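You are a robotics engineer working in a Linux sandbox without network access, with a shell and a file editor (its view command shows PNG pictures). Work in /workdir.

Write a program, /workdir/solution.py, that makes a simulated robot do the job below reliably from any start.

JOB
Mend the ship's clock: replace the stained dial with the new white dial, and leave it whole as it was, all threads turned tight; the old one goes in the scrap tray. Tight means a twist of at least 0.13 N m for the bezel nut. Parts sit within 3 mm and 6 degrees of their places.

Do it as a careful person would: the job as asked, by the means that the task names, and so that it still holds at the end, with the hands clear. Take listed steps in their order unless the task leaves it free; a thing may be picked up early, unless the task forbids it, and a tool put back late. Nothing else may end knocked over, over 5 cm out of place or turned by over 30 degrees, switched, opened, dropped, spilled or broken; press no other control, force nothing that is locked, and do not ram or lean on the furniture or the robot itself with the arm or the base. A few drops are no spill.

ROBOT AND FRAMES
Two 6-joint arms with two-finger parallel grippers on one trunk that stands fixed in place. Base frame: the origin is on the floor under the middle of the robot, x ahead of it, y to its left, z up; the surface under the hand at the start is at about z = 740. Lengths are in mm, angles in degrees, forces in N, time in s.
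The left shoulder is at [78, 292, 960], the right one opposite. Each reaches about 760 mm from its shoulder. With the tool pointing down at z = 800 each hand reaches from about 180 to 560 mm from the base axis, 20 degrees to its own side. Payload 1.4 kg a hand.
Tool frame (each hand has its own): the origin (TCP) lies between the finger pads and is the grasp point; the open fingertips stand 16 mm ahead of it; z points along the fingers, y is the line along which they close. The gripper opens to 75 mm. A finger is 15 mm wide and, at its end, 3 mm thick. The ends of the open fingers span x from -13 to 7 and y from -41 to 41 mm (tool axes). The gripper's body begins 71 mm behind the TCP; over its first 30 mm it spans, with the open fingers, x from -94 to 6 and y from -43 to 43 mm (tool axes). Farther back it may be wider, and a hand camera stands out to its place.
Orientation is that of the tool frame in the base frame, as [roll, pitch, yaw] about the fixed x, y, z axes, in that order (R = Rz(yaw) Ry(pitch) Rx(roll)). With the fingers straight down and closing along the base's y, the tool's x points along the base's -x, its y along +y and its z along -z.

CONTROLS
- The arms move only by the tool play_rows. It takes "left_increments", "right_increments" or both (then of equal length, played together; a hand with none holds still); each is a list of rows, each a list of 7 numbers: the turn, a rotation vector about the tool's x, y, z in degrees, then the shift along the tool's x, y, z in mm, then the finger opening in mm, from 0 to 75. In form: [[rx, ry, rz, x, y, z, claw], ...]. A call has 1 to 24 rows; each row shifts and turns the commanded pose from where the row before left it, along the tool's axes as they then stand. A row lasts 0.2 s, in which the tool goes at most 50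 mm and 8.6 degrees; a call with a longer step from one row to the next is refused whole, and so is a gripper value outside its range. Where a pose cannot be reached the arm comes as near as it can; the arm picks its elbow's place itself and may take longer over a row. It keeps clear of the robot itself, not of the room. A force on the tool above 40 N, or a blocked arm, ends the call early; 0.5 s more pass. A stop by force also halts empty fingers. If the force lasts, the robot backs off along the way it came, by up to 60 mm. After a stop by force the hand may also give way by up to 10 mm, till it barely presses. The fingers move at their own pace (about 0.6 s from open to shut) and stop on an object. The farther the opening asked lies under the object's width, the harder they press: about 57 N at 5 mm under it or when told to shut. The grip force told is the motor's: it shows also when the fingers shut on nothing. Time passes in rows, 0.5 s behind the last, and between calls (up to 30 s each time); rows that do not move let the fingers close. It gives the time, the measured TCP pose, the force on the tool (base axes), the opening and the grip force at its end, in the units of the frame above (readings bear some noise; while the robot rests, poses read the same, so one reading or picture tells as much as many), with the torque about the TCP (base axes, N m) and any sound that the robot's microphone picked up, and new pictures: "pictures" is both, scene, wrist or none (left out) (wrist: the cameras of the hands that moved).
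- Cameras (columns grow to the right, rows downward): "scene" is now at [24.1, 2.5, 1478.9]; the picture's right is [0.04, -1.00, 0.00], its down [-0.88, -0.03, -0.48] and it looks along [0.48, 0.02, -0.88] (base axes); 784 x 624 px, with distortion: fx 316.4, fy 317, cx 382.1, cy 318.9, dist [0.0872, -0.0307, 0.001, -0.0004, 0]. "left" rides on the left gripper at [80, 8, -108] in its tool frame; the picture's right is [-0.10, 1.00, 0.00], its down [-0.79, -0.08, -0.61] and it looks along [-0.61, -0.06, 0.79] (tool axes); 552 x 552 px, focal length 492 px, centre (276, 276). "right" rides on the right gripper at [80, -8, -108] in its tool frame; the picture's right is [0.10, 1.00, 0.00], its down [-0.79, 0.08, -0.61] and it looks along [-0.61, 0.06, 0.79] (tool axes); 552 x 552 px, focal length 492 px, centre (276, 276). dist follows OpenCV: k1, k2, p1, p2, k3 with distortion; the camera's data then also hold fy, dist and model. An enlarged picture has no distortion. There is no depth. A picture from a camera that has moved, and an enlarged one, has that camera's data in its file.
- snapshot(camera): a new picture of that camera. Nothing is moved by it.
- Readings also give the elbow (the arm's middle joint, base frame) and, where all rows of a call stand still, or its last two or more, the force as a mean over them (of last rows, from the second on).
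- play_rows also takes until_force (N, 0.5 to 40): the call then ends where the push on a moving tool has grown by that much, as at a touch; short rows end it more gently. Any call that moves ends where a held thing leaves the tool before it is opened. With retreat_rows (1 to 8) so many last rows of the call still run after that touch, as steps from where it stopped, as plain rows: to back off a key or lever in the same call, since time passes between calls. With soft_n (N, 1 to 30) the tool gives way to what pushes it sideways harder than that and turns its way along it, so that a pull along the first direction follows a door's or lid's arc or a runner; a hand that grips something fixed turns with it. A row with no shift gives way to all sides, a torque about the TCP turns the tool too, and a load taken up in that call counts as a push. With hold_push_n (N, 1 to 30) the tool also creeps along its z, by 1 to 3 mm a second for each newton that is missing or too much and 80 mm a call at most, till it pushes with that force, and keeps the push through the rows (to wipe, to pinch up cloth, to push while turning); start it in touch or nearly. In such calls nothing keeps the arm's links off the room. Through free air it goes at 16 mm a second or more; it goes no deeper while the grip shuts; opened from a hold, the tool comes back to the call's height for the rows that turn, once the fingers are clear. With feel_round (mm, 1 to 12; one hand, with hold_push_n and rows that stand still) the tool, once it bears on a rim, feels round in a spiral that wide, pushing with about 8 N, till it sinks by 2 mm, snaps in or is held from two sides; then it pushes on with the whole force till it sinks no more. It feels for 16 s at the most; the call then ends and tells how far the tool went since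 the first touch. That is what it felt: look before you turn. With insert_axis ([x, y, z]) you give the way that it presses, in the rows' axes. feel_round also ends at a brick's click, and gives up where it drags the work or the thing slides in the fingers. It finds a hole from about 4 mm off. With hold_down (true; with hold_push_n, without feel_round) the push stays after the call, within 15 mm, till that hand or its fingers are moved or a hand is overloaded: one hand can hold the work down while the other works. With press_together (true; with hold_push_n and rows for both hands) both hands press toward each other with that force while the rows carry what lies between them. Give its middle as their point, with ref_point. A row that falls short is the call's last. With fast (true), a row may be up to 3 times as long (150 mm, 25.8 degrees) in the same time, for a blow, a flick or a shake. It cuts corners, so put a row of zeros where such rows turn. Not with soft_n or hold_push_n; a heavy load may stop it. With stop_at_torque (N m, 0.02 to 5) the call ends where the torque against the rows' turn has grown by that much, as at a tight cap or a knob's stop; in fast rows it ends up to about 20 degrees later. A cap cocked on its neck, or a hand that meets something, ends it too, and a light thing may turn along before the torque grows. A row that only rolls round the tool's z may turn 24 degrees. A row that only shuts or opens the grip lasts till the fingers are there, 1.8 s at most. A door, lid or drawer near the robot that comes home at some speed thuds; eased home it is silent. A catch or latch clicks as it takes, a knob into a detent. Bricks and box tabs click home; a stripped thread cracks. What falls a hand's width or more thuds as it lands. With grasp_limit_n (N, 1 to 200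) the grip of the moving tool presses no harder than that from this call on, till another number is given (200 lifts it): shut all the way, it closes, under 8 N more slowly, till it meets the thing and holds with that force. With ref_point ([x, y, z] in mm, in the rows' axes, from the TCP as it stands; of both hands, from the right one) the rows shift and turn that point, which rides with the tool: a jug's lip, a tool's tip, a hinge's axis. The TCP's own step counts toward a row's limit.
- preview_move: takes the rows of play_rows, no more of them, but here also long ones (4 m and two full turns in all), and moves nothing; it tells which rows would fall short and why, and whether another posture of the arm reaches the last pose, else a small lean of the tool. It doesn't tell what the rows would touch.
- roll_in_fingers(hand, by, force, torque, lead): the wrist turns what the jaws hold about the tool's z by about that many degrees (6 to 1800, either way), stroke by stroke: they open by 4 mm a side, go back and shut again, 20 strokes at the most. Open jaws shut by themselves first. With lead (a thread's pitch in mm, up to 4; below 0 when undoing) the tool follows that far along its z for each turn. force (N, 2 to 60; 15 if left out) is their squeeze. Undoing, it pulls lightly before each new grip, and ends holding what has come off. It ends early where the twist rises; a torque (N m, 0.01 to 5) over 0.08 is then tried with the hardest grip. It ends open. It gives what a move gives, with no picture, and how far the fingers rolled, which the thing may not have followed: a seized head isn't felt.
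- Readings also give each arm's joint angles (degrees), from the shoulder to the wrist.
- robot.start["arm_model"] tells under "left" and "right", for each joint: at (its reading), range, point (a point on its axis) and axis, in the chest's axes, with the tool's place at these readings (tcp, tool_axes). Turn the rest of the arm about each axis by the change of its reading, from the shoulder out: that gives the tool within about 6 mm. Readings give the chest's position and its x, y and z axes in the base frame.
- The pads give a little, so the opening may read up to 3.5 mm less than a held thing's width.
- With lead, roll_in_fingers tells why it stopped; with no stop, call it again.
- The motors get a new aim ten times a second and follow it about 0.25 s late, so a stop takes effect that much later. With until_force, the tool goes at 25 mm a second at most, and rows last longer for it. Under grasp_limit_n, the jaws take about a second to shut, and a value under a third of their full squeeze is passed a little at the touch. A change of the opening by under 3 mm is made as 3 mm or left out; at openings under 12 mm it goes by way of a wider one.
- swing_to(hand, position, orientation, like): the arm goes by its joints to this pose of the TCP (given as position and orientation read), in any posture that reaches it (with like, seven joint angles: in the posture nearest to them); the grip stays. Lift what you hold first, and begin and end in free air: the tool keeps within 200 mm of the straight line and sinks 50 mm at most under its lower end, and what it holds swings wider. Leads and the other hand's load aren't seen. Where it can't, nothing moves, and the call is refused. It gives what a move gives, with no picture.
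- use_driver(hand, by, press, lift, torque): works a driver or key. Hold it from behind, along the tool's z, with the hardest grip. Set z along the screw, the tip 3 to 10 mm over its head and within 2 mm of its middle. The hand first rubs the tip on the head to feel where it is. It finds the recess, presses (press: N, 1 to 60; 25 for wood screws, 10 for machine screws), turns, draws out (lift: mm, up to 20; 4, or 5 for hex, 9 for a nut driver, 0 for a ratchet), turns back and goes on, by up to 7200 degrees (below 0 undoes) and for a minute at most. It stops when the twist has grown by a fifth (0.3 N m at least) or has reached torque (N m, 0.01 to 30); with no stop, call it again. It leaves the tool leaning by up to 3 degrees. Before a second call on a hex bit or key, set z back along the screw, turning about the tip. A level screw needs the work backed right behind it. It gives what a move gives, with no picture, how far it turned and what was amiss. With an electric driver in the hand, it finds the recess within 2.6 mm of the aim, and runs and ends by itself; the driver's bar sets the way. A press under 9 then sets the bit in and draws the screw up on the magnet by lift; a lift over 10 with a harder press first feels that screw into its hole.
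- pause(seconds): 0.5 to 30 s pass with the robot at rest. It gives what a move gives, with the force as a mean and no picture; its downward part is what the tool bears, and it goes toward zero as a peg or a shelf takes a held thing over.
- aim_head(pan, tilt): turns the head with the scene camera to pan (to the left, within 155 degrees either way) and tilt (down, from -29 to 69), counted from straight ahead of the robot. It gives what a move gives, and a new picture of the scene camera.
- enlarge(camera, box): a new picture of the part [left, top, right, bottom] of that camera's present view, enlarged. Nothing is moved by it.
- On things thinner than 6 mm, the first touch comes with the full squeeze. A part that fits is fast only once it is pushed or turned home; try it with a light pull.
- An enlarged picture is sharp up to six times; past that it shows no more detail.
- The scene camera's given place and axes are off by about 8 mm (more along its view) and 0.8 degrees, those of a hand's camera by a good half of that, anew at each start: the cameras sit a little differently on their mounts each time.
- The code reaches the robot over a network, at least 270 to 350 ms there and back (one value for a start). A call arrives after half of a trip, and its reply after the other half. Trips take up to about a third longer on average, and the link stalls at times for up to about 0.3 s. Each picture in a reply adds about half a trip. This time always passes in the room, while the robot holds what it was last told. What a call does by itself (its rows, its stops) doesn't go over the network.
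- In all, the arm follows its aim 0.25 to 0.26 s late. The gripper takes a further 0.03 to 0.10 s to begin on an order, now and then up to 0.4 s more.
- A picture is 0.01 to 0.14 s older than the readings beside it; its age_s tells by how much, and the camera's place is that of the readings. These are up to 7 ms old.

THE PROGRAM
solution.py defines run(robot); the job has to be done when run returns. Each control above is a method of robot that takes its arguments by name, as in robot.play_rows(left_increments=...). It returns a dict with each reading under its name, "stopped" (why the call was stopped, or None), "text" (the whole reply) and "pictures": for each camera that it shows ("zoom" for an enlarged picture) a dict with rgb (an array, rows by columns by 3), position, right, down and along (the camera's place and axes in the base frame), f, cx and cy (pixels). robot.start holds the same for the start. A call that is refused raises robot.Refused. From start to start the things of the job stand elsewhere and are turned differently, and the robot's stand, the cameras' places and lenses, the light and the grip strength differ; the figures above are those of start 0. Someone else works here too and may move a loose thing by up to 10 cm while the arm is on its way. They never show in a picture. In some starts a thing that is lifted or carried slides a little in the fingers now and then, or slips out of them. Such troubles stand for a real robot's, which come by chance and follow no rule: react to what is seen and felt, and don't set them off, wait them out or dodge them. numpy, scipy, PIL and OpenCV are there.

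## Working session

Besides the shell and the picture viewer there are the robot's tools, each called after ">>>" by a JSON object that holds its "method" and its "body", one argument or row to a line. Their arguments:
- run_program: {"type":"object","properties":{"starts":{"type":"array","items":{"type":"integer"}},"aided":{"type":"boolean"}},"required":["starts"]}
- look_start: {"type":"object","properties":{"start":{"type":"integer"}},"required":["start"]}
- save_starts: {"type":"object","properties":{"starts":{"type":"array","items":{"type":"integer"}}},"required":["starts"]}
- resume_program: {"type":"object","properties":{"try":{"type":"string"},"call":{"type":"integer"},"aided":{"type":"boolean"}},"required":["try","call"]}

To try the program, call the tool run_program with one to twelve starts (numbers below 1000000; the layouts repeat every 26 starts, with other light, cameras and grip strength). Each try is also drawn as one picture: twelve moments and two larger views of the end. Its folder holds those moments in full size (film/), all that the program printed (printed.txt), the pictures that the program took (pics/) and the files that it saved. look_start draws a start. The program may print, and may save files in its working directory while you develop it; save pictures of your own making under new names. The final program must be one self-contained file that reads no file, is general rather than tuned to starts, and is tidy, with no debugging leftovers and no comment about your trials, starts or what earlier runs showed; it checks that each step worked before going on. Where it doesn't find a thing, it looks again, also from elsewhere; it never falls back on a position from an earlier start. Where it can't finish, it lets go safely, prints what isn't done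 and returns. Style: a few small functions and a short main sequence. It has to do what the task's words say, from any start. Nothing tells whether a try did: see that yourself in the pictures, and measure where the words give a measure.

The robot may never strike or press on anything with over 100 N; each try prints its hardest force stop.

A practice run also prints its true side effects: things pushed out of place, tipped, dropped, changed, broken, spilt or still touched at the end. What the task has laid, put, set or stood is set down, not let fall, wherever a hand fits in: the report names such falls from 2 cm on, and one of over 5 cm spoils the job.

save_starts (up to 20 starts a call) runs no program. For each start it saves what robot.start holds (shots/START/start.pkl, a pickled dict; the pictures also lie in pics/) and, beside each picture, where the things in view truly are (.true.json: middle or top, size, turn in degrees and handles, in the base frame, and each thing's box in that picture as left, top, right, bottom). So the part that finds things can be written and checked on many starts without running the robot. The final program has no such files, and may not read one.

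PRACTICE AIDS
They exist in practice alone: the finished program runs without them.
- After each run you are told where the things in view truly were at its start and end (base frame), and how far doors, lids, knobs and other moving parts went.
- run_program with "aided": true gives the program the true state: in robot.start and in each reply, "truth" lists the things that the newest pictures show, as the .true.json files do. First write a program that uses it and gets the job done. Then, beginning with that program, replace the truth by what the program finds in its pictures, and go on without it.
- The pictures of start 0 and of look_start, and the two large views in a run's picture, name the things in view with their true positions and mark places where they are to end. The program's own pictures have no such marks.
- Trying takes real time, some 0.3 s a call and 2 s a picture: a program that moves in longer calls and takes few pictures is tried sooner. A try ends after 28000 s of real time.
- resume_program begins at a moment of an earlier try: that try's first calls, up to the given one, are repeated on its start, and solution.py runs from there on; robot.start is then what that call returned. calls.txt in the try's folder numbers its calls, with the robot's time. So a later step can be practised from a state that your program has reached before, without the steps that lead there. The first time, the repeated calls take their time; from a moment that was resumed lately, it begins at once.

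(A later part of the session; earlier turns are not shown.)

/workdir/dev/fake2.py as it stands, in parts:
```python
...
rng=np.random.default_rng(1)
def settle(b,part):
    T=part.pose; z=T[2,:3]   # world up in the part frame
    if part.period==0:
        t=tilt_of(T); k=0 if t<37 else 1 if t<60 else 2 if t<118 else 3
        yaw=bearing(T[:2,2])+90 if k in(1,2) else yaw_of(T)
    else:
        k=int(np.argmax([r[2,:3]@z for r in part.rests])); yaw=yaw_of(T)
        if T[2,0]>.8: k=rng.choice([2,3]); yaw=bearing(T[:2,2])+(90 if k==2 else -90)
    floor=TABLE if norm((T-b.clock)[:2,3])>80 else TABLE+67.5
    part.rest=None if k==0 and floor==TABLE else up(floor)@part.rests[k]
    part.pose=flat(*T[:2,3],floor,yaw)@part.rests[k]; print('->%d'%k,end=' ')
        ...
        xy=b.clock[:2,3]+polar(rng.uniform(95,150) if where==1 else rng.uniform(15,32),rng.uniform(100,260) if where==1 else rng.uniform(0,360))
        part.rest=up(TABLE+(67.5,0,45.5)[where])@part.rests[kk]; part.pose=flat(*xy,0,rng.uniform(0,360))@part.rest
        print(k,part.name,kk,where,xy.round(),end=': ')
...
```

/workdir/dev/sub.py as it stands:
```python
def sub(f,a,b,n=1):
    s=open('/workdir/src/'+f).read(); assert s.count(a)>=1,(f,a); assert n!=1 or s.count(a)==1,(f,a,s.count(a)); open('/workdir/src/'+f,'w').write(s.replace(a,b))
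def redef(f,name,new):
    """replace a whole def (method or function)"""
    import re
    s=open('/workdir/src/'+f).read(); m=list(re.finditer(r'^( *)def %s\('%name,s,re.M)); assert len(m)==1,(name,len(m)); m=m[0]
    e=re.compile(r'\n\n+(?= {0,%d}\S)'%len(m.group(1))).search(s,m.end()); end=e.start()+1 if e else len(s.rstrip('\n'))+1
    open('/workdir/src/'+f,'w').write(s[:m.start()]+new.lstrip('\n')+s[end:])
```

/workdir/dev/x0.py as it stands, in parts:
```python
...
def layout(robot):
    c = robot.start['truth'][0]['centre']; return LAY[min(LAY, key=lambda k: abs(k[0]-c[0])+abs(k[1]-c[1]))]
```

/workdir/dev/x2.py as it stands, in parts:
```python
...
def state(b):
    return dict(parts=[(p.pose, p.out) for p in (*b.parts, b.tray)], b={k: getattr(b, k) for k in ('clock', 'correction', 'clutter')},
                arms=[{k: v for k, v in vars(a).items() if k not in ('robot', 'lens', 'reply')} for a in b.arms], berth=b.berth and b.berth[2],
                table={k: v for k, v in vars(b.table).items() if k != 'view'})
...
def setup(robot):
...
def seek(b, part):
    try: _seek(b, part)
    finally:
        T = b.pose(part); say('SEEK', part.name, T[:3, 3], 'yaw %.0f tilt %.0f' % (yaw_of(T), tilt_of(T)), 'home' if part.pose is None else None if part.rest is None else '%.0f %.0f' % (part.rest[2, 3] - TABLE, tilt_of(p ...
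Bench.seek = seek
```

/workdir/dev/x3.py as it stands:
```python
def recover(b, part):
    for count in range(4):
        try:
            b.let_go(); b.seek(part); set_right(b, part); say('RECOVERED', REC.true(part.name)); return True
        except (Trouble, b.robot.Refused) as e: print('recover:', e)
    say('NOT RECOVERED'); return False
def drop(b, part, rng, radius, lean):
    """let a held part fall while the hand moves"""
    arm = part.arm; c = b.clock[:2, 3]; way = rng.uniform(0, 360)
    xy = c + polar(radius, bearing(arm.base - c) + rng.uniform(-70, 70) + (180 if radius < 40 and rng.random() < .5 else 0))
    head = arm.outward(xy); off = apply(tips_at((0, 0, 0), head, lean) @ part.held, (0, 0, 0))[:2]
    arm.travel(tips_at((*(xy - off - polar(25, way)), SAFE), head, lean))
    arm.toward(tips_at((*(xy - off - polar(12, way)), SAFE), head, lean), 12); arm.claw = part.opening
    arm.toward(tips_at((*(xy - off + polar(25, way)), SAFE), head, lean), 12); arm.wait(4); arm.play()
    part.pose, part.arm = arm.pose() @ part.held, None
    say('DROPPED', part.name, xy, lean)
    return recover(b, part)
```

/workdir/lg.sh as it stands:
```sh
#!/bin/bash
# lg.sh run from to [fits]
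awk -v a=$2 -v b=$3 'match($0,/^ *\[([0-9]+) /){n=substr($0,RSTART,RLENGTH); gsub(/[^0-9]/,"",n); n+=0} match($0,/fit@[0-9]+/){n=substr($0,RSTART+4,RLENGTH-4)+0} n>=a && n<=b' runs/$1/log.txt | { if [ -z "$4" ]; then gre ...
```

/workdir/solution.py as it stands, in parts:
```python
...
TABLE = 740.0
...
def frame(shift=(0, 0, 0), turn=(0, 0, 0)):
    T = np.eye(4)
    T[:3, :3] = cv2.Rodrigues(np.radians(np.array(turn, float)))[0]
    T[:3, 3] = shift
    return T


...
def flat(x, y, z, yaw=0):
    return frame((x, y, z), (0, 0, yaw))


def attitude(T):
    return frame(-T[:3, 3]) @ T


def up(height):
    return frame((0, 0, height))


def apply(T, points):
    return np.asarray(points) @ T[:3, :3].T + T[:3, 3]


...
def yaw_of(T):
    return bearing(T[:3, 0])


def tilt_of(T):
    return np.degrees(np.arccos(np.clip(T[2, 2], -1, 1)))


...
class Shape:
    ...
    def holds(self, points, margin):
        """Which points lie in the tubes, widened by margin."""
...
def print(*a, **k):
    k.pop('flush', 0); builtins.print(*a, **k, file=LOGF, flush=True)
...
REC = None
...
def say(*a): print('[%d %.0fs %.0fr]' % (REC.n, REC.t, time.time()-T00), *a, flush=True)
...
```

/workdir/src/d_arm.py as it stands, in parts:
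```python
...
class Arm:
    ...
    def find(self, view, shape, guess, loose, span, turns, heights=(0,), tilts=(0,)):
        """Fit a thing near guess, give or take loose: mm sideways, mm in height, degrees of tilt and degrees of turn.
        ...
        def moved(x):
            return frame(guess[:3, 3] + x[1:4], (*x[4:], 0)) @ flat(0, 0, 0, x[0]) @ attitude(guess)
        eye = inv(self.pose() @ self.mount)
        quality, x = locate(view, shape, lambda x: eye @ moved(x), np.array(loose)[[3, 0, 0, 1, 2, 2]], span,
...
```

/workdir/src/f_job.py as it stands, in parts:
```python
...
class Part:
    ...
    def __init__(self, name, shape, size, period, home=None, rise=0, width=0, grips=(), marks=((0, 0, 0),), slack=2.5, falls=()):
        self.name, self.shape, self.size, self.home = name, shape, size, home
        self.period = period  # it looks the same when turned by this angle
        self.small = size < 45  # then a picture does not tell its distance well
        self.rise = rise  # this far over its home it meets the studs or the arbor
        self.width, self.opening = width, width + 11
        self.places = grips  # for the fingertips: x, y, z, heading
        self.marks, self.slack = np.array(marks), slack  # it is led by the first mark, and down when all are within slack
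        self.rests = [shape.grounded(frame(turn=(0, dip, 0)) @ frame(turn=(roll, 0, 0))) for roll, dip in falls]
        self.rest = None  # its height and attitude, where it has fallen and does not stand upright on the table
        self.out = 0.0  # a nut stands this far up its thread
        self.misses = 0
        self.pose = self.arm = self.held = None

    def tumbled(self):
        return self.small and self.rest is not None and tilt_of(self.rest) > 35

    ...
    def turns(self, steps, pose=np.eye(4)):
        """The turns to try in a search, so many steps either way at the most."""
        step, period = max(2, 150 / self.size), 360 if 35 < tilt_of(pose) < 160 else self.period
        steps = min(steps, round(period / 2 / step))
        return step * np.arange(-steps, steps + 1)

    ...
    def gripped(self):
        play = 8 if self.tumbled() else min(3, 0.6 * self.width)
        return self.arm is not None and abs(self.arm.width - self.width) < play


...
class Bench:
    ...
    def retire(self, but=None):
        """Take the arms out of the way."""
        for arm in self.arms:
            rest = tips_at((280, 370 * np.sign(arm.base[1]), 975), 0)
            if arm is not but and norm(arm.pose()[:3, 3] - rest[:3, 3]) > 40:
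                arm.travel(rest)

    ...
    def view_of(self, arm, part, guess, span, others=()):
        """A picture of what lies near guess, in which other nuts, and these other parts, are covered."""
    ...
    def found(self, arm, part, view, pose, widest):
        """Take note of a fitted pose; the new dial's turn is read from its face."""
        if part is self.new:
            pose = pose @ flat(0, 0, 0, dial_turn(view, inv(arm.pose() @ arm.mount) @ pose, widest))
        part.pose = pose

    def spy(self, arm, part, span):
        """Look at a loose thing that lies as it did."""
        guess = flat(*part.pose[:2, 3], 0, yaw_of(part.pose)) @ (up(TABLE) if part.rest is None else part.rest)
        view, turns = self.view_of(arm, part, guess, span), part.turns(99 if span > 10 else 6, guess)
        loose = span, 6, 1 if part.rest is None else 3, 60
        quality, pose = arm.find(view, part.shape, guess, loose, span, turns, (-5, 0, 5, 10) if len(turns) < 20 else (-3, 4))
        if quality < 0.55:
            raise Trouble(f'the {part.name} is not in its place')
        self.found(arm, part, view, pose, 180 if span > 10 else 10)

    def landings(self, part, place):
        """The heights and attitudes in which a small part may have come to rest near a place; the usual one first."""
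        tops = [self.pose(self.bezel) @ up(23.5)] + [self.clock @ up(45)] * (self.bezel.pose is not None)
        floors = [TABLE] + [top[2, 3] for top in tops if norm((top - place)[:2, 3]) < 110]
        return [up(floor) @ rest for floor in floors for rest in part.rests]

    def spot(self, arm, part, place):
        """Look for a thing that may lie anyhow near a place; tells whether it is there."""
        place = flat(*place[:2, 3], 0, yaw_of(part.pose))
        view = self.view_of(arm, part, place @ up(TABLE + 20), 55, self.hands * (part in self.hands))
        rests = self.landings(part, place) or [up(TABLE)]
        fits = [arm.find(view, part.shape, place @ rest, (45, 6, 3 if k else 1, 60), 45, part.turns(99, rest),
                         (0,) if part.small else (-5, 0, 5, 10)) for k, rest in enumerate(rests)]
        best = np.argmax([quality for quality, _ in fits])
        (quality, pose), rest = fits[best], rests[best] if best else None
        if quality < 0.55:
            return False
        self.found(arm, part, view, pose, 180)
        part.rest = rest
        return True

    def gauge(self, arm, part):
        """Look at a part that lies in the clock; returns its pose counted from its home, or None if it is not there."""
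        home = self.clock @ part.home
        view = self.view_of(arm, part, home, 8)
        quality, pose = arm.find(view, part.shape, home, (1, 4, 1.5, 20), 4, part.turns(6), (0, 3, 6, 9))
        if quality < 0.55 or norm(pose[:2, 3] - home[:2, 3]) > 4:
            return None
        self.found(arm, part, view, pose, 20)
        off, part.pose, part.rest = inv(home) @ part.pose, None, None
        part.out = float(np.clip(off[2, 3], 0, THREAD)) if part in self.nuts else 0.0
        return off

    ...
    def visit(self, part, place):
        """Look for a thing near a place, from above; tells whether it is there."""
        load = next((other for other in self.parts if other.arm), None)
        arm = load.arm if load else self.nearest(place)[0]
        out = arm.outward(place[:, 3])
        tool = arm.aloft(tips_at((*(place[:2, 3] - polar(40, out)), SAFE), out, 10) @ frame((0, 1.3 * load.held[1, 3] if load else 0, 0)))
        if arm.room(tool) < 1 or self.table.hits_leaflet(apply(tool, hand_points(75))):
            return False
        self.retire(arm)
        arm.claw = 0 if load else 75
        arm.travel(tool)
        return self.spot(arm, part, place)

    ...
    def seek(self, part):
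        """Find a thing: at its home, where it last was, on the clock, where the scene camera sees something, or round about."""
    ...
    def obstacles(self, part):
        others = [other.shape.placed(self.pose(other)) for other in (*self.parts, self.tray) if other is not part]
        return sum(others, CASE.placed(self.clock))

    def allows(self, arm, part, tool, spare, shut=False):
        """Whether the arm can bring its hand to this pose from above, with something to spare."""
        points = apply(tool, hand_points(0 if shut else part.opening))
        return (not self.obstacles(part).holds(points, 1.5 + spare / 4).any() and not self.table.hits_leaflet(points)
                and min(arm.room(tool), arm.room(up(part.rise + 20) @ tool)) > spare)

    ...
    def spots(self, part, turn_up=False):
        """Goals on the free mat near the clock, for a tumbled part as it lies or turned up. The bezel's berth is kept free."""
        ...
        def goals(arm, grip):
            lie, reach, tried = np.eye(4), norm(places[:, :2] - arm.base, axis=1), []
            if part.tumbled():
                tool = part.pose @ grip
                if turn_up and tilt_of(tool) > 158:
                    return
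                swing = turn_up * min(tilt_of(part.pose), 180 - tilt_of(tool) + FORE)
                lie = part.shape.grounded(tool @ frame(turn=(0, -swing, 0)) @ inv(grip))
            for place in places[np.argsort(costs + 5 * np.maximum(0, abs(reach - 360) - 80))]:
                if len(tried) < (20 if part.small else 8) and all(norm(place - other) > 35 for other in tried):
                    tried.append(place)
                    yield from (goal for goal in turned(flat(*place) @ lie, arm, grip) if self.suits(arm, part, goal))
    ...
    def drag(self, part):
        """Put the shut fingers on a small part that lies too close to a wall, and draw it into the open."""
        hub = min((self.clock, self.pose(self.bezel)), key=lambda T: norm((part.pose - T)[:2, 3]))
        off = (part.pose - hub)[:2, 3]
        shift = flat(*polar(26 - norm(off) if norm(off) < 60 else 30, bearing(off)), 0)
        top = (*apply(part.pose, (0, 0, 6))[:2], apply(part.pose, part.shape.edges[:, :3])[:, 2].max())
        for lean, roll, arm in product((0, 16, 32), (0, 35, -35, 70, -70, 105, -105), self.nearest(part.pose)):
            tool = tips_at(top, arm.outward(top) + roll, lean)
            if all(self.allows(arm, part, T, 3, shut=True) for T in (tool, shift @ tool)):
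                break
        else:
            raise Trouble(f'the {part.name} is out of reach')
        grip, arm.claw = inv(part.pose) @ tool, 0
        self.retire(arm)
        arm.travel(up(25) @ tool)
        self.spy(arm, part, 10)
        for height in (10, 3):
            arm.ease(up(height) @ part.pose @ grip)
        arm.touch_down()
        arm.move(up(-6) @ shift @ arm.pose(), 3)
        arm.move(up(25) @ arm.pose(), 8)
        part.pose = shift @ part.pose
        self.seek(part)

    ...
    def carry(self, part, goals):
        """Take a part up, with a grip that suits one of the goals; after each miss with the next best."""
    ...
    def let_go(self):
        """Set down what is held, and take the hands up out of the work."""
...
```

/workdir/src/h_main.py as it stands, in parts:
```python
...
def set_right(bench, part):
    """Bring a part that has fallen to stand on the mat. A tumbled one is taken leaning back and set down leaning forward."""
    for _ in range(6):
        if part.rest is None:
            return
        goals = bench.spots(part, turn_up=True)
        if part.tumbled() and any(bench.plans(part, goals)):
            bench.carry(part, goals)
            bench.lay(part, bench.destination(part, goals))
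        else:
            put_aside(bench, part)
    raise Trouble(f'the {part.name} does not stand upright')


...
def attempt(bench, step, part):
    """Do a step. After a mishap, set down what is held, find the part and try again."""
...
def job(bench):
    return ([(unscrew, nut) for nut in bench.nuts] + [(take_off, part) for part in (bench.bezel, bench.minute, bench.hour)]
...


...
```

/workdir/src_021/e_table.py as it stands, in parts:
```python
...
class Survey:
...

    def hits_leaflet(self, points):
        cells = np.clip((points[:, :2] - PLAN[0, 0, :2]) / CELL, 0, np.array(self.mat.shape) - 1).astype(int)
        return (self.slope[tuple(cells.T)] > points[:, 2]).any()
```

```bash
cd /workdir && W=230 ./lg.sh 023_start3 0 142 | grep -v "visit bezel nut -> False" | cut -c1-190 | head -60
```

```text
[6] gauge bezel nut -> None tip [449.09 31.96 142.97] head -37.9 z [4.21 -2.96] aim-read [-1.79 1.71 -6.14] F [-2.88, 1.42, -0.34] w 74.5 0.1
[8] visit bezel nut -> True
[8] SEEK bezel nut [404.48 43.37 819.95] yaw -126 tilt 179 80 180 [('bezel nut', [401, 42, 814], 157, 180), ('bezel nut', [366, 108, 822], -43, 0), ('bezel nut', [338, -12, 822], -43, 0)]
[15] touch tip [408.4 41.09 79.22] head -131.8 z [20.87 23.8 ] aim-read [-0.58 0.76 -9.36] F [2.3, -1.9, 4.9] w 30.4 0.1
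[16] take bezel nut rel[-54.02 -22.5 13.93 -127.46 126.18 0.04] h=13.9 tip [406.32 44.01 79.82] head -132.3 z [20.68 24.37] aim-read [1.42 -1.94 -9.96] F [0.67, -1.97, 4.09] w 17.8 58.9
[17] lift rows 8 [-55.83 -22.54 31.96 -127.57 126.44 0.02] h=32.0 F [0.0, -0.8, -1.0]
[17] lift bezel nut rel[-55.83 -22.54 31.96 -127.57 126.44 0.02] h=32.0 tip [404.92 45.2 97.86] head -132.4 z [20.5 24.33] aim-read [1.21 -1.31 3.95] F [0.0, -0.8, -1.0] w 17.8 58.7
[24] release bezel nut
[26] visit bezel nut -> True
[26] SEEK bezel nut [316.42 136.86 738.14] yaw 32 tilt 0 None [('bezel nut', [316, 132, 746], -44, 0), ('bezel nut', [366, 108, 822], -43, 0), ('bezel nut', [338, -12, 822], -43, 0)]
[26] RECOVERED [('bezel nut', [316, 132, 746], -44, 0), ('bezel nut', [366, 108, 822], -43, 0), ('bezel nut', [338, -12, 822], -43, 0)]
[33] touch tip [314.74 131.01 -1.88] head 52.2 z [-1.48 -1.22] aim-read [0.94 -1.16 -7.31] F [-2.7, 1.5, 5.9] w 30.2 0.6
[34] take bezel nut rel[-182.95 -19.98 -77.86 0.03 0.31 74.75] h=-77.9 tip [312.83 132.36 -1.65] head 51.9 z [-1.91 -1.11] aim-read [2.74 -2.46 -7.61] F [-1.68, 0.94, 4.91] w 18.7 59.0
[35] lift rows 8 [-185.09 -20.4 -58.14 0.26 0.67 74.83] h=-58.1 F [-0.2, -0.6, -1.2]
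[35] lift bezel nut rel[-185.09 -20.4 -58.14 0.26 0.67 74.83] h=-58.1 tip [310.97 133.51 18.07] head 52.0 z [-2.23 -0.87] aim-read [1.59 -1.32 2.27] F [-0.2, -0.6, -1.2] w 18.7 59.0
 [38 play_rows] heard: thud
[38] DROPPED bezel nut [358.38 164.81] 25
[44] visit bezel nut -> True
[44] SEEK bezel nut [431.54 130.96 747.76] yaw -47 tilt 179 13 180 [('bezel nut', [428, 129, 746], -34, 180), ('bezel nut', [366, 108, 822], -43, 0), ('bezel nut', [338, -12, 822], -43, 0)]
[51] touch tip [431.59 121.65 0.9 ] head 83.3 z [-3.03 -28.95] aim-read [-1.75 -1.21 -3.87] F [-0.4, -0.3, 1.1] w 29.6 0.1
[52] take bezel nut rel[-91.26 53.91 -64.17 178.88 8.74 -0.42] h=-64.2 tip [430.61 121.29 0.52] head 83.3 z [-3.25 -29.1 ] aim-read [-0.85 -0.91 -3.47] F [-1.97, 0.06, 1.0] w 18.5 58.8
[53] lift rows 7 [-92.48 53.19 -45.09 178.5 8.57 -1.32] h=-45.1 F [5.6, 0.2, -3.0]
[53] lift bezel nut rel[-92.48 53.19 -45.09 178.5 8.57 -1.32] h=-45.1 tip [429.08 121.6 19.59] head 83.2 z [-3.89 -29.02] aim-read [0.91 -1.25 2.87] F [5.6, 0.2, -3.0] w 18.5 59.0
[59] release bezel nut
[61] visit bezel nut -> True
[61] SEEK bezel nut [303.46 139. 738.43] yaw -74 tilt 0 None [('bezel nut', [302, 134, 746], -28, 0), ('bezel nut', [366, 108, 822], -43, 0), ('bezel nut', [338, -12, 822], -43, 0)]
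[61] RECOVERED [('bezel nut', [302, 134, 746], -28, 0), ('bezel nut', [366, 108, 822], -43, 0), ('bezel nut', [338, -12, 822], -43, 0)]
[68] touch tip [302.33 133.33 -2. ] head 46.0 z [-0.69 0.07] aim-read [0.99 -3.71 -6.53] F [-0.7, 1.2, 5.5] w 30.4 0.3
[69] take bezel nut rel[-191.96 -26.14 -77.9 -0.16 -0.01 -31.13] h=-77.9 tip [302. 134.1 -2.13] head 46.1 z [-0.83 0.35] aim-read [1.69 -3.81 -6.43] F [-0.81, 1.26, 5.63] w 18.3 58.8
[70] lift rows 7 [-192.12 -26.15 -59.14 -0.15 -0.01 -31.2 ] h=-59.1 F [1.2, 0.4, -0.6]
[70] lift bezel nut rel[-192.12 -26.15 -59.14 -0.15 -0.01 -31.2 ] h=-59.1 tip [301.87 134.19 16.64] head 46.0 z [-0.83 0.35] aim-read [-0.26 -0.64 3.29] F [1.2, 0.4, -0.6] w 18.3 59.3
[73] DROPPED bezel nut [409.88 30.26] 10
[79] gauge bezel nut -> None tip [449.96 30.52 143.67] head -38.2 z [4.62 -3.18] aim-read [-2.74 2.78 -6.75] F [-4.25, 2.8, -0.87] w 74.5 0.1
[81] visit bezel nut -> True
[81] SEEK bezel nut [411.53 37.77 805.16] yaw -157 tilt 1 68 0 [('bezel nut', [407, 36, 814], -111, 0), ('bezel nut', [366, 108, 822], -43, 0), ('bezel nut', [338, -12, 822], -43, 0)]
[88] touch tip [410.11 35.51 68.05] head -37.3 z [-0.9 -0.18] aim-read [-0.77 -1.61 -8.29] F [0.8, -1.1, 3.0] w 29.8 0.1
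[89] take bezel nut rel[-45.74 -24.19 -7.88 -0.78 0.18 -114.68] h=-7.9 tip [410.98 37.09 67.95] head -37.3 z [-0.65 0.14] aim-read [-1.57 -3.11 -8.19] F [3.22, -2.07, 3.02] w 18.3 58.6
[90] lift rows 8 [-46.5 -23.99 8.43 -1.09 0.35 -114.78] h=8.4 F [1.4, -0.8, -0.9]
[90] lift bezel nut rel[-46.5 -23.99 8.43 -1.09 0.35 -114.78] h=8.4 tip [410.55 37.75 84.26] head -37.4 z [-0.88 0.32] aim-read [-0.34 -1.49 5.67] F [1.4, -0.8, -0.9] w 18.3 59.1
[96] release bezel nut
[97] RECOVERED [('bezel nut', [314, -58, 746], -127, 0), ('bezel nut', [366, 108, 822], -43, 0), ('bezel nut', [338, -12, 822], -43, 0)]
[104] touch tip [317.57 -56.01 3.1 ] head -74.3 z [-0.03 0.09] aim-read [0.35 -1.42 -6.85] F [1.0, -1.2, 2.4] w 30.2 0.0
[105] take bezel nut rel[-51.44 -155.95 -72.87 -0.15 0.34 -131.33] h=-72.9 tip [317.96 -56.59 3.02] head -74.3 z [0.35 0.19] aim-read [0.05 -0.82 -6.75] F [0.61, -0.55, 2.63] w 18.9 59.5
[106] lift rows 7 [-55.24 -155.24 -57.35 -0.88 0.77 -131.45] h=-57.3 F [0.5, 0.7, 0.0]
[106] lift bezel nut rel[-55.24 -155.24 -57.35 -0.88 0.77 -131.45] h=-57.3 tip [315.65 -53.49 18.54] head -74.4 z [-0.09 0.69] aim-read [1.66 -3.25 6.43] F [0.5, 0.7, 0.0] w 18.9 59.3
 [109 play_rows] heard: thud, thud, thud
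[109] DROPPED bezel nut [294.13 124.61] -15
[117] visit bezel nut -> True
[117] SEEK bezel nut [395. 102.73 750.52] yaw -37 tilt 90 10 90 [('bezel nut', [410, 335, 10], 169, 90), ('bezel nut', [366, 108, 822], -43, 0), ('bezel nut', [338, -12, 822], -43, 0)]
recover: the bezel nut is out of reach
[123] gauge bezel nut -> None tip [446.05 35. 137.34] head -38.1 z [3.66 -2.78] aim-read [-0.24 -0.25 -2.18] F [-2.21, 1.38, -0.28] w 75.0 0.0
[125] visit bezel nut -> True
[125] SEEK bezel nut [386.44 107.75 750.92] yaw -38 tilt 90 10 90 [('bezel nut', [410, 335, 10], 169, 90), ('bezel nut', [366, 108, 822], -43, 0), ('bezel nut', [338, -12, 822], -43, 0)]
recover: the bezel nut is out of reach
[131] gauge bezel nut -> None tip [447.02 35.43 140.14] head -38.1 z [4.17 -2.95] aim-read [0.15 -1.61 -3.14] F [-3.6, 2.5, -0.52] w 75.0 0.1
[133] visit bezel nut -> True
[133] SEEK bezel nut [391.8 103.7 751.46] yaw -37 tilt 90 10 90 [('bezel nut', [410, 335, 10], 169, 90), ('bezel nut', [366, 108, 822], -43, 0), ('bezel nut', [338, -12, 822], -43, 0)]
recover: the bezel nut is out of reach
[139] gauge bezel nut -> None tip [448.69 34.15 142.56] head -37.9 z [4.5 -3.23] aim-read [-1.43 -0.41 -5.4 ] F [-2.52, 1.43, 0.06] w 75.0 0.0
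[141] visit bezel nut -> True
```

```bash
cd /workdir && grep "fit@" runs/023_start3/log.txt | awk '{k=$1; q=substr($2,3); if(k!=p){printf "\n%s",k; p=k}; printf " %s/%s", q, substr($3,3)}' | awk 'NF>4'; python ov.py 023_start3 3 500 r117 r125 r44 117 125 r81
```

```text
fit@8 0.34/126 0.44/123 0.45/150 0.26/177 0.54/127 0.46/122 0.34/140 0.72/176
fit@26 0.82/123 0.48/123 0.53/166 0.47/176
fit@40 0.37/134 0.43/158 0.48/150 0.28/176
fit@44 0.57/123 0.47/123 0.38/148 0.82/176 0.10/123 0.27/123 0.31/160 0.13/176
fit@61 0.79/123 0.49/123 0.49/166 0.46/176
fit@81 0.21/123 0.51/160 0.49/150 0.32/176 0.90/124 0.48/158 0.45/146 0.27/175
fit@111 0.13/123 0.46/160 0.24/167 0.18/176
fit@115 0.10/123 0.16/123 0.52/159 0.08/176
fit@117 0.37/124 0.58/160 0.60/160 0.28/177 0.26/136 0.46/157 0.49/159 0.19/170
fit@125 0.29/126 0.34/158 0.60/160 0.22/176 0.32/124 0.49/160 0.34/140 0.29/176
fit@133 0.28/130 0.42/163 0.69/160 0.33/177 0.31/127 0.53/157 0.58/160 0.27/176
fit@141 0.30/128 0.35/148 0.61/159 0.22/176 0.35/126 0.43/159 0.40/158 0.28/176
```

View /workdir/tmp/a.png

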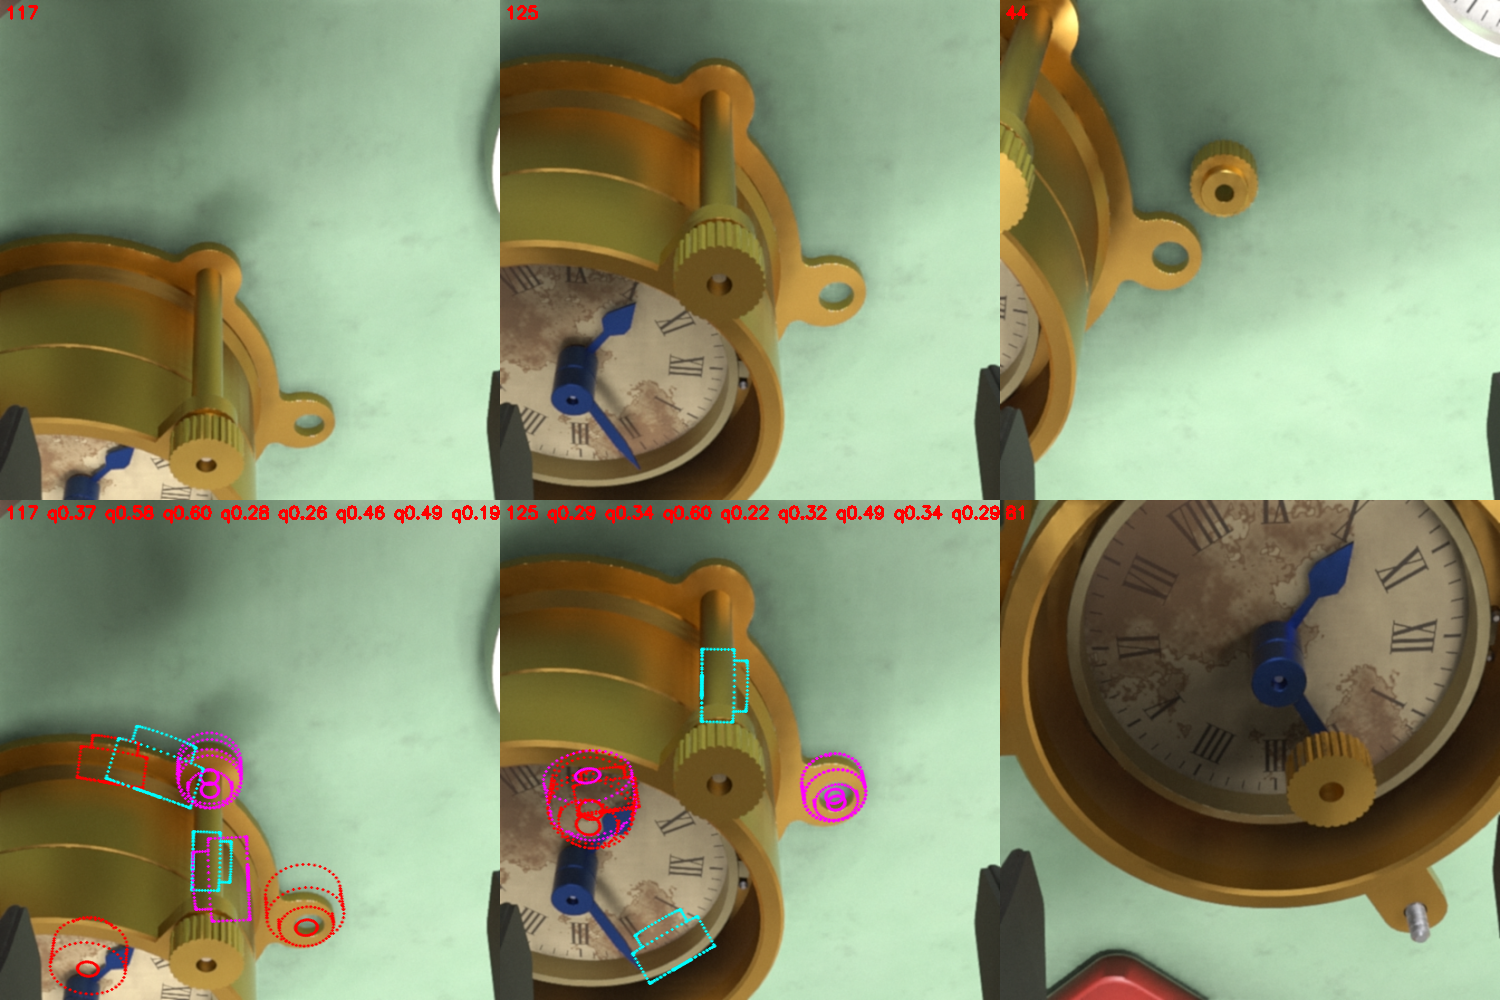

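```bash
cd /workdir && python - <<'EOF'
exec(open('dev/sub.py').read())
F='f_job.py'
sub('d_arm.py','''            return frame(guess[:3, 3] + x[1:4], (*x[4:], 0)) @ flat(0, 0, 0, x[0]) @ attitude(guess)
''','''            turn, lie = flat(0, 0, 0, x[0]), attitude(guess)
            return frame(guess[:3, 3] + x[1:4], (*x[4:], 0)) @ (lie @ turn if tilt_of(lie) < 45 else turn @ lie)
''')
sub(F,'''        self.rest = None  # its height and attitude, where it has fallen and does not stand upright on the table
''','''        self.astray = False  # it has fallen, and does not stand upright on the table
''')
sub(F,'return self.small and self.rest is not None and tilt_of(self.rest) > 35','return self.small and self.astray and tilt_of(self.pose) > 35')
sub(F,'play = 8 if self.tumbled() else','play = 8 if self.small and self.astray else')
sub(F,'off, part.pose, part.rest = inv(home) @ part.pose, None, None','off, part.pose, part.astray = inv(home) @ part.pose, None, False')
sub(F,'''        guess = flat(*part.pose[:2, 3], 0, yaw_of(part.pose)) @ (up(TABLE) if part.rest is None else part.rest)
''','''        guess = part.pose if part.astray else flat(*part.pose[:2, 3], TABLE, yaw_of(part.pose))
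''')
sub(F,'''        loose = span, 6, 1 if part.rest is None else 3, 60
''','''        loose = (span, 3, 3, 60) if part.astray else (span, 6, 1, 60)
''')
redef(F,'landings','''
    def off_middle(self, pose):
        """From the middle of the clock, or of the bezel if that is nearer, to a pose."""
        return min(((pose - T)[:2, 3] for T in (self.clock, self.pose(self.bezel))), key=norm)

    def landings(self, arm, part, view, place):
        """Fits of a part that has tumbled near a place, or has fallen onto the clock or the bezel's glass."""
        if part.small:
            tops = [self.pose(self.bezel) @ up(23.5)] + [self.clock @ up(45)] * (self.bezel.pose is not None)
            floors = [0] + [top[2, 3] - TABLE for top in tops if norm((top - place)[:2, 3]) < 110]
            for floor, rest in list(product(floors, part.rests))[1:]:
                quality, pose = arm.find(view, part.shape, up(floor) @ place @ rest, (45, 6, 5, 60), 45, part.turns(99, rest))
                sight = np.linspace(apply(pose, (0, 0, 7)), (arm.pose() @ arm.mount)[:3, 3], 200)
                if not self.obstacles(part).holds(sight, 0).any() and (not floor or norm(self.off_middle(pose)) < 58):
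                    yield quality, pose
        elif part is not self.tray and norm(self.off_middle(place)) < 130:
            pose = arm.find(view, part.shape, up(50) @ place, (45, 30, 30, 1), 45, (0,), range(-28, 43, 7), range(-36, 37, 6))[1]
            yield arm.find(view, part.shape, pose, (5, 5, 3, 60), 5, part.turns(99))
''')
redef(F,'spot','''
    def spot(self, arm, part, place):
        """Look for a thing that may lie anyhow near a place; tells whether it is there."""
        place = flat(*place[:2, 3], TABLE, yaw_of(part.pose))
        twins = [other for pair in (self.hands, (self.old, self.new)) for other in pair if part in pair]
        view = self.view_of(arm, part, up(20) @ place, 55, twins)
        usual = arm.find(view, part.shape, place, (45, 6, 1, 60), 45, part.turns(99), (0,) if part.small else (-5, 0, 5, 10))
        others = [(quality - 0.07, pose) for quality, pose in self.landings(arm, part, view, place)] if usual[0] < 0.78 else []
        quality, pose = max([usual] + others, key=lambda result: result[0])
        if quality > 0.55:
            self.found(arm, part, view, pose, 180)
            part.astray = pose is not usual[1]
        return quality > 0.55
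''')
sub(F,'''        hub = min((self.clock, self.pose(self.bezel)), key=lambda T: norm((part.pose - T)[:2, 3]))
        off = (part.pose - hub)[:2, 3]
''','''        off = self.off_middle(part.pose)
''')
sub(F,'''        if part.tumbled():
            return self.seek(part)
        part.rest = None
        self.spy(arm, part, 8)
''','''        if part.astray:
            self.seek(part)
        else:
            self.spy(arm, part, 8)
''')
sub(F,'''        return (not self.obstacles(part).holds(points, 1.5 + spare / 4).any() and not self.table.hits_leaflet(points)
''','''        return (not self.obstacles(part).holds(points, 1.5 + spare / 4).any() and not self.table.hit_by(points)
''')
sub(F,'self.table.hits_leaflet(apply','self.table.hit_by(apply')
sub('e_table.py','''    def hits_leaflet(self, points):
''','''    def hit_by(self, points):
        """Whether any point lies in a leaflet or well under the table."""
''')
sub('e_table.py','''return (self.slope[tuple(cells.T)] > points[:, 2]).any()''','''return (np.maximum(self.slope[tuple(cells.T)], TABLE - 15) > points[:, 2]).any()''')
sub('h_main.py','if part.rest is None:','if not part.astray:')
s=open('dev/x2.py').read().replace("None if part.rest is None else '%.0f %.0f' % (part.rest[2, 3] - TABLE, tilt_of(part.rest))","'ASTRAY' if part.astray else ''"); open('dev/x2.py','w').write(s)
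s=open('dev/fake2.py').read().replace("part.rest=None if k==0 and floor==TABLE else up(floor)@part.rests[k]","part.astray=not(k==0 and floor==TABLE)").replace("part.rest=up(","part.astray=True; part.rest=up("); open('dev/fake2.py','w').write(s)
EOF
grep -n "\.rest\b" src/*.py; python dev/fake2.py 0 2>&1 | cut -c1-150; python dev/fake.py 1 | tail -3
cat > dev/x4.py <<'EOF'
def main(robot):
    b = setup(robot); k = layout(robot); rng = np.random.default_rng(k)
    try:
        for step, part in job(b)[:4]: attempt(b, step, part)
        for part in (b.minute, b.hour):
            for radius, lean in ((rng.uniform(15, 45), 0), (rng.uniform(50, 65), 0), (rng.uniform(110, 130), 35))[::1 if part is b.minute else 2]:
                STATES[REC.n] = (STEP, state(b)); pickle.dump(STATES, open('states.pkl', 'wb'))
                try: b.carry(part, b.spots(part))
                except Trouble as e: print('carry:', e); recover(b, part); continue
                if not drop(b, part, rng, radius, lean): break
        for part in (b.old, b.bezel, b.old, b.bezel):
            STATES[REC.n] = (STEP, state(b)); pickle.dump(STATES, open('states.pkl', 'wb'))
            b.carry(part, b.spots(part))
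            if not drop(b, part, rng, rng.uniform(10, 60), 0): break
    except Trouble as e: say('GAVE UP', e); b.let_go()
    b.retire()
EOF
sed -i 's/for count in range(4):/for count in range(3):/' dev/x3.py
./build.sh dev/x0.py dev/x2.py dev/x3.py dev/x4.py; python -m py_compile solution.py
```

```text
0 bezel nut 1 0 [397.  72.]: l0 ->1 l31 ->0  calls 20 cpu 1
0 bezel nut 1 1 [247. 153.]: l31 ->0  calls 12 cpu 0
0 bezel nut 2 0 [350.  95.]: l0 ->2 l31 ->0  calls 22 cpu 2
0 bezel nut 2 1 [301.  16.]: drag ->2 l0 ->2 l31 ->0  calls 27 cpu 3
0 bezel nut 3 0 [379.  59.]: l31 ->2 l31 ->0  calls 20 cpu 3
0 bezel nut 3 1 [312. 181.]: l31 ->2 l31 ->0  calls 20 cpu 2
0 minute hand 1 1 [291. 144.]: l0 ->1 l31 ->2 l31 ->0  calls 33 cpu 3
0 minute hand 2 1 [347. -40.]: r0 ->2 r31 ->0  calls 22 cpu 1
0 minute hand 3 1 [240.  64.]: l0 ->3 l31 ->0  calls 21 cpu 1
0 hour hand 1 2 [392.  76.]: l0 ->1 l31 ->2 l31 ->0  calls 32 cpu 1
0 hour hand 2 2 [362.  67.]: l0 ->2 l31 ->0  calls 21 cpu 1
0 hour hand 3 2 [396.  66.]: l0 ->3 l31 ->0  calls 20 cpu 1
== 1 bezel0 minul0 hourl0 stair0 whitl0 hourl0 minul0 bezel0 bezer16 bezel16 bezel0   calls 267 pics 176 sim 875 cpu 42
```

```bash
cd /workdir && python - <<'EOF'
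exec(open('dev/sub.py').read())
sub('f_job.py','part.astray = pose is not usual[1]','part.astray = pose is not usual[1] and (tilt_of(pose) > 5 or pose[2, 3] > TABLE + 12)')
EOF
./build.sh dev/x0.py dev/x2.py dev/x3.py dev/x4.py; python -m py_compile solution.py
```

```text
(no output)
```

>>> {"method": "run_program", "body": {
  "starts": [0,11,20],
  "aided": true
}}

```text
start 0: the program ran to its end; ended at 1534 s after 693 calls; force stops 0; side effects: none; picture: runs/024_start0/film.png
truly, at the start (base frame, mm): clock case middle [380.0, 77.0, 783.0], turned -106.0 degrees; white dial middle [629.0, 258.0, 745.0], turned -102.0 degrees; glazed bezel middle [365.0, 81.0, 800.0], turned -106.0 degrees; hour hand middle [382.0, 86.0, 792.0], turned -106.0 degrees; minute hand middle [377.0, 63.0, 800.0], turned -106.0 degrees; bezel nut middle [391.0, 10.0, 822.0], turned -106.0 degrees; bezel nut middle [426.0, 128.0, 822.0], turned -106.0 degrees; bezel nut middle [306.0, 99.0, 822.0], turned -106.0 degrees; stained dial middle [376.0, 78.0, 789.0], turned -106.0 degrees; scrap tray top [480.0, -232.0, 744.0], turned -90.0 degrees; scrap tray middle [480.0, -232.0, 748.0], turned -90.0 degrees; steel clamp nut middle [280.0, 472.0, 747.0], turned -90.0 degrees; red lock knob middle [338.0, 472.0, 746.0], turned -90.0 degrees; rest saddle middle [417.0, 474.0, 759.0], turned -90.0 degrees; ship clock leaflet middle [719.0, -111.0, 873.0], turned -101.0 degrees; tailstock middle [508.0, 469.0, 780.0], turned -90.0 degrees
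truly, at the end (base frame, mm): clock case middle [379.0, 77.0, 783.0], turned -106.0 degrees; white dial middle [629.0, 258.0, 745.0], turned -102.0 degrees; glazed bezel middle [453.0, 255.0, 756.0], turned -50.0 degrees; hour hand middle [352.0, 50.0, 801.0], turned -166.0 degrees; minute hand middle [332.0, 28.0, 795.0], turned -22.0 degrees; bezel nut middle [336.0, -41.0, 746.0], turned 60.0 degrees; bezel nut middle [350.0, 199.0, 746.0], turned 78.0 degrees; bezel nut middle [267.0, 10.0, 746.0], turned 57.0 degrees; stained dial middle [331.0, 61.0, 810.0], turned -113.0 degrees; scrap tray top [480.0, -232.0, 744.0], turned -90.0 degrees; steel clamp nut middle [280.0, 472.0, 747.0], turned -90.0 degrees; red lock knob middle [338.0, 472.0, 746.0], turned -90.0 degrees; rest saddle middle [417.0, 474.0, 759.0], turned -90.0 degrees; tail runner middle [350.0, 582.0, 766.0], turned -90.0 degrees; scrap tray middle [480.0, -232.0, 748.0], turned -90.0 degrees; tailstock middle [508.0, 469.0, 780.0], turned -90.0 degrees
calls 693 sim 1534.2 real 4508

start 11: the program ran to its end; ended at 598 s after 253 calls; force stops 0; side effects: none; picture: runs/024_start11/film.png
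truly, at the start (base frame, mm): clock case middle [319.0, 55.0, 783.0], turned -63.0 degrees; white dial middle [438.0, 275.0, 745.0], turned -23.0 degrees; glazed bezel middle [305.0, 48.0, 800.0], turned -63.0 degrees; hour hand middle [315.0, 63.0, 792.0], turned -63.0 degrees; minute hand middle [327.0, 43.0, 800.0], turned -63.0 degrees; bezel nut middle [373.0, 14.0, 822.0], turned -63.0 degrees; bezel nut middle [318.0, 124.0, 822.0], turned -63.0 degrees; bezel nut middle [250.0, 21.0, 822.0], turned -63.0 degrees; stained dial middle [315.0, 54.0, 789.0], turned -63.0 degrees; scrap tray top [430.0, -182.0, 744.0], turned -90.0 degrees; scrap tray middle [430.0, -182.0, 748.0], turned -90.0 degrees; ship clock leaflet middle [703.0, 135.0, 873.0], turned -94.0 degrees
truly, at the end (base frame, mm): clock case middle [320.0, 57.0, 783.0], turned -63.0 degrees; white dial middle [438.0, 275.0, 745.0], turned -23.0 degrees; glazed bezel middle [316.0, 324.0, 756.0], turned -48.0 degrees; hour hand middle [316.0, 65.0, 792.0], turned -63.0 degrees; minute hand middle [339.0, 64.0, 789.0], turned -67.0 degrees; bezel nut middle [282.0, -66.0, 746.0], turned 94.0 degrees; bezel nut middle [408.0, 152.0, 746.0], turned 107.0 degrees; bezel nut middle [237.0, -47.0, 746.0], turned 86.0 degrees; stained dial middle [317.0, 55.0, 789.0], turned -62.0 degrees; scrap tray top [430.0, -182.0, 744.0], turned -90.0 degrees; red lock knob middle [288.0, 522.0, 746.0], turned -90.0 degrees; steel clamp nut middle [230.0, 522.0, 747.0], turned -90.0 degrees; rest saddle middle [367.0, 524.0, 759.0], turned -90.0 degrees; tailstock middle [458.0, 519.0, 780.0], turned -90.0 degrees; tail runner middle [300.0, 632.0, 766.0], turned -90.0 degrees; scrap tray middle [430.0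, -182.0, 748.0], turned -90.0 degrees
calls 253 sim 598.3 real 2112

start 20: the program ran to its end; ended at 1489 s after 776 calls; force stops 0; side effects: none; picture: runs/024_start20/film.png
truly, at the start (base frame, mm): clock case middle [435.0, 73.0, 783.0], turned -26.0 degrees; white dial middle [402.0, 293.0, 745.0], turned -73.0 degrees; glazed bezel middle [429.0, 59.0, 800.0], turned -26.0 degrees; hour hand middle [428.0, 77.0, 792.0], turned -26.0 degrees; minute hand middle [449.0, 69.0, 800.0], turned -26.0 degrees; bezel nut middle [504.0, 73.0, 822.0], turned -26.0 degrees; bezel nut middle [393.0, 127.0, 822.0], turned -26.0 degrees; bezel nut middle [402.0, 4.0, 822.0], turned -26.0 degrees; stained dial middle [434.0, 70.0, 789.0], turned -26.0 degrees; scrap tray middle [480.0, -232.0, 748.0], turned -90.0 degrees; steel clamp nut middle [280.0, 472.0, 747.0], turned -90.0 degrees; red lock knob middle [338.0, 472.0, 746.0], turned -90.0 degrees; rest saddle middle [417.0, 474.0, 759.0], turned -90.0 degrees
truly, at the end (base frame, mm): clock case middle [429.0, 78.0, 783.0], turned -27.0 degrees; white dial middle [402.0, 293.0, 745.0], turned -73.0 degrees; glazed bezel middle [309.0, -67.0, 756.0], turned -68.0 degrees; hour hand middle [312.0, 152.0, 746.0], turned -11.0 degrees; minute hand middle [312.0, 137.0, 751.0], turned -79.0 degrees; bezel nut middle [459.0, 196.0, 746.0], turned 157.0 degrees; bezel nut middle [355.0, 164.0, 746.0], turned 69.0 degrees; bezel nut middle [309.0, 59.0, 746.0], turned 32.0 degrees; stained dial middle [284.0, 139.0, 745.0], turned -63.0 degrees; scrap tray top [480.0, -232.0, 744.0], turned -90.0 degrees; steel clamp nut middle [280.0, 472.0, 747.0], turned -90.0 degrees; red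 lock knob middle [338.0, 472.0, 746.0], turned -90.0 degrees; rest saddle middle [417.0, 474.0, 759.0], turned -90.0 degrees; tail runner middle [350.0, 582.0, 766.0], turned -90.0 degrees; scrap tray middle [480.0, -232.0, 748.0], turned -90.0 degrees; tailstock middle [508.0, 469.0, 780.0], turned -90.0 degrees
calls 776 sim 1488.4 real 4344
```

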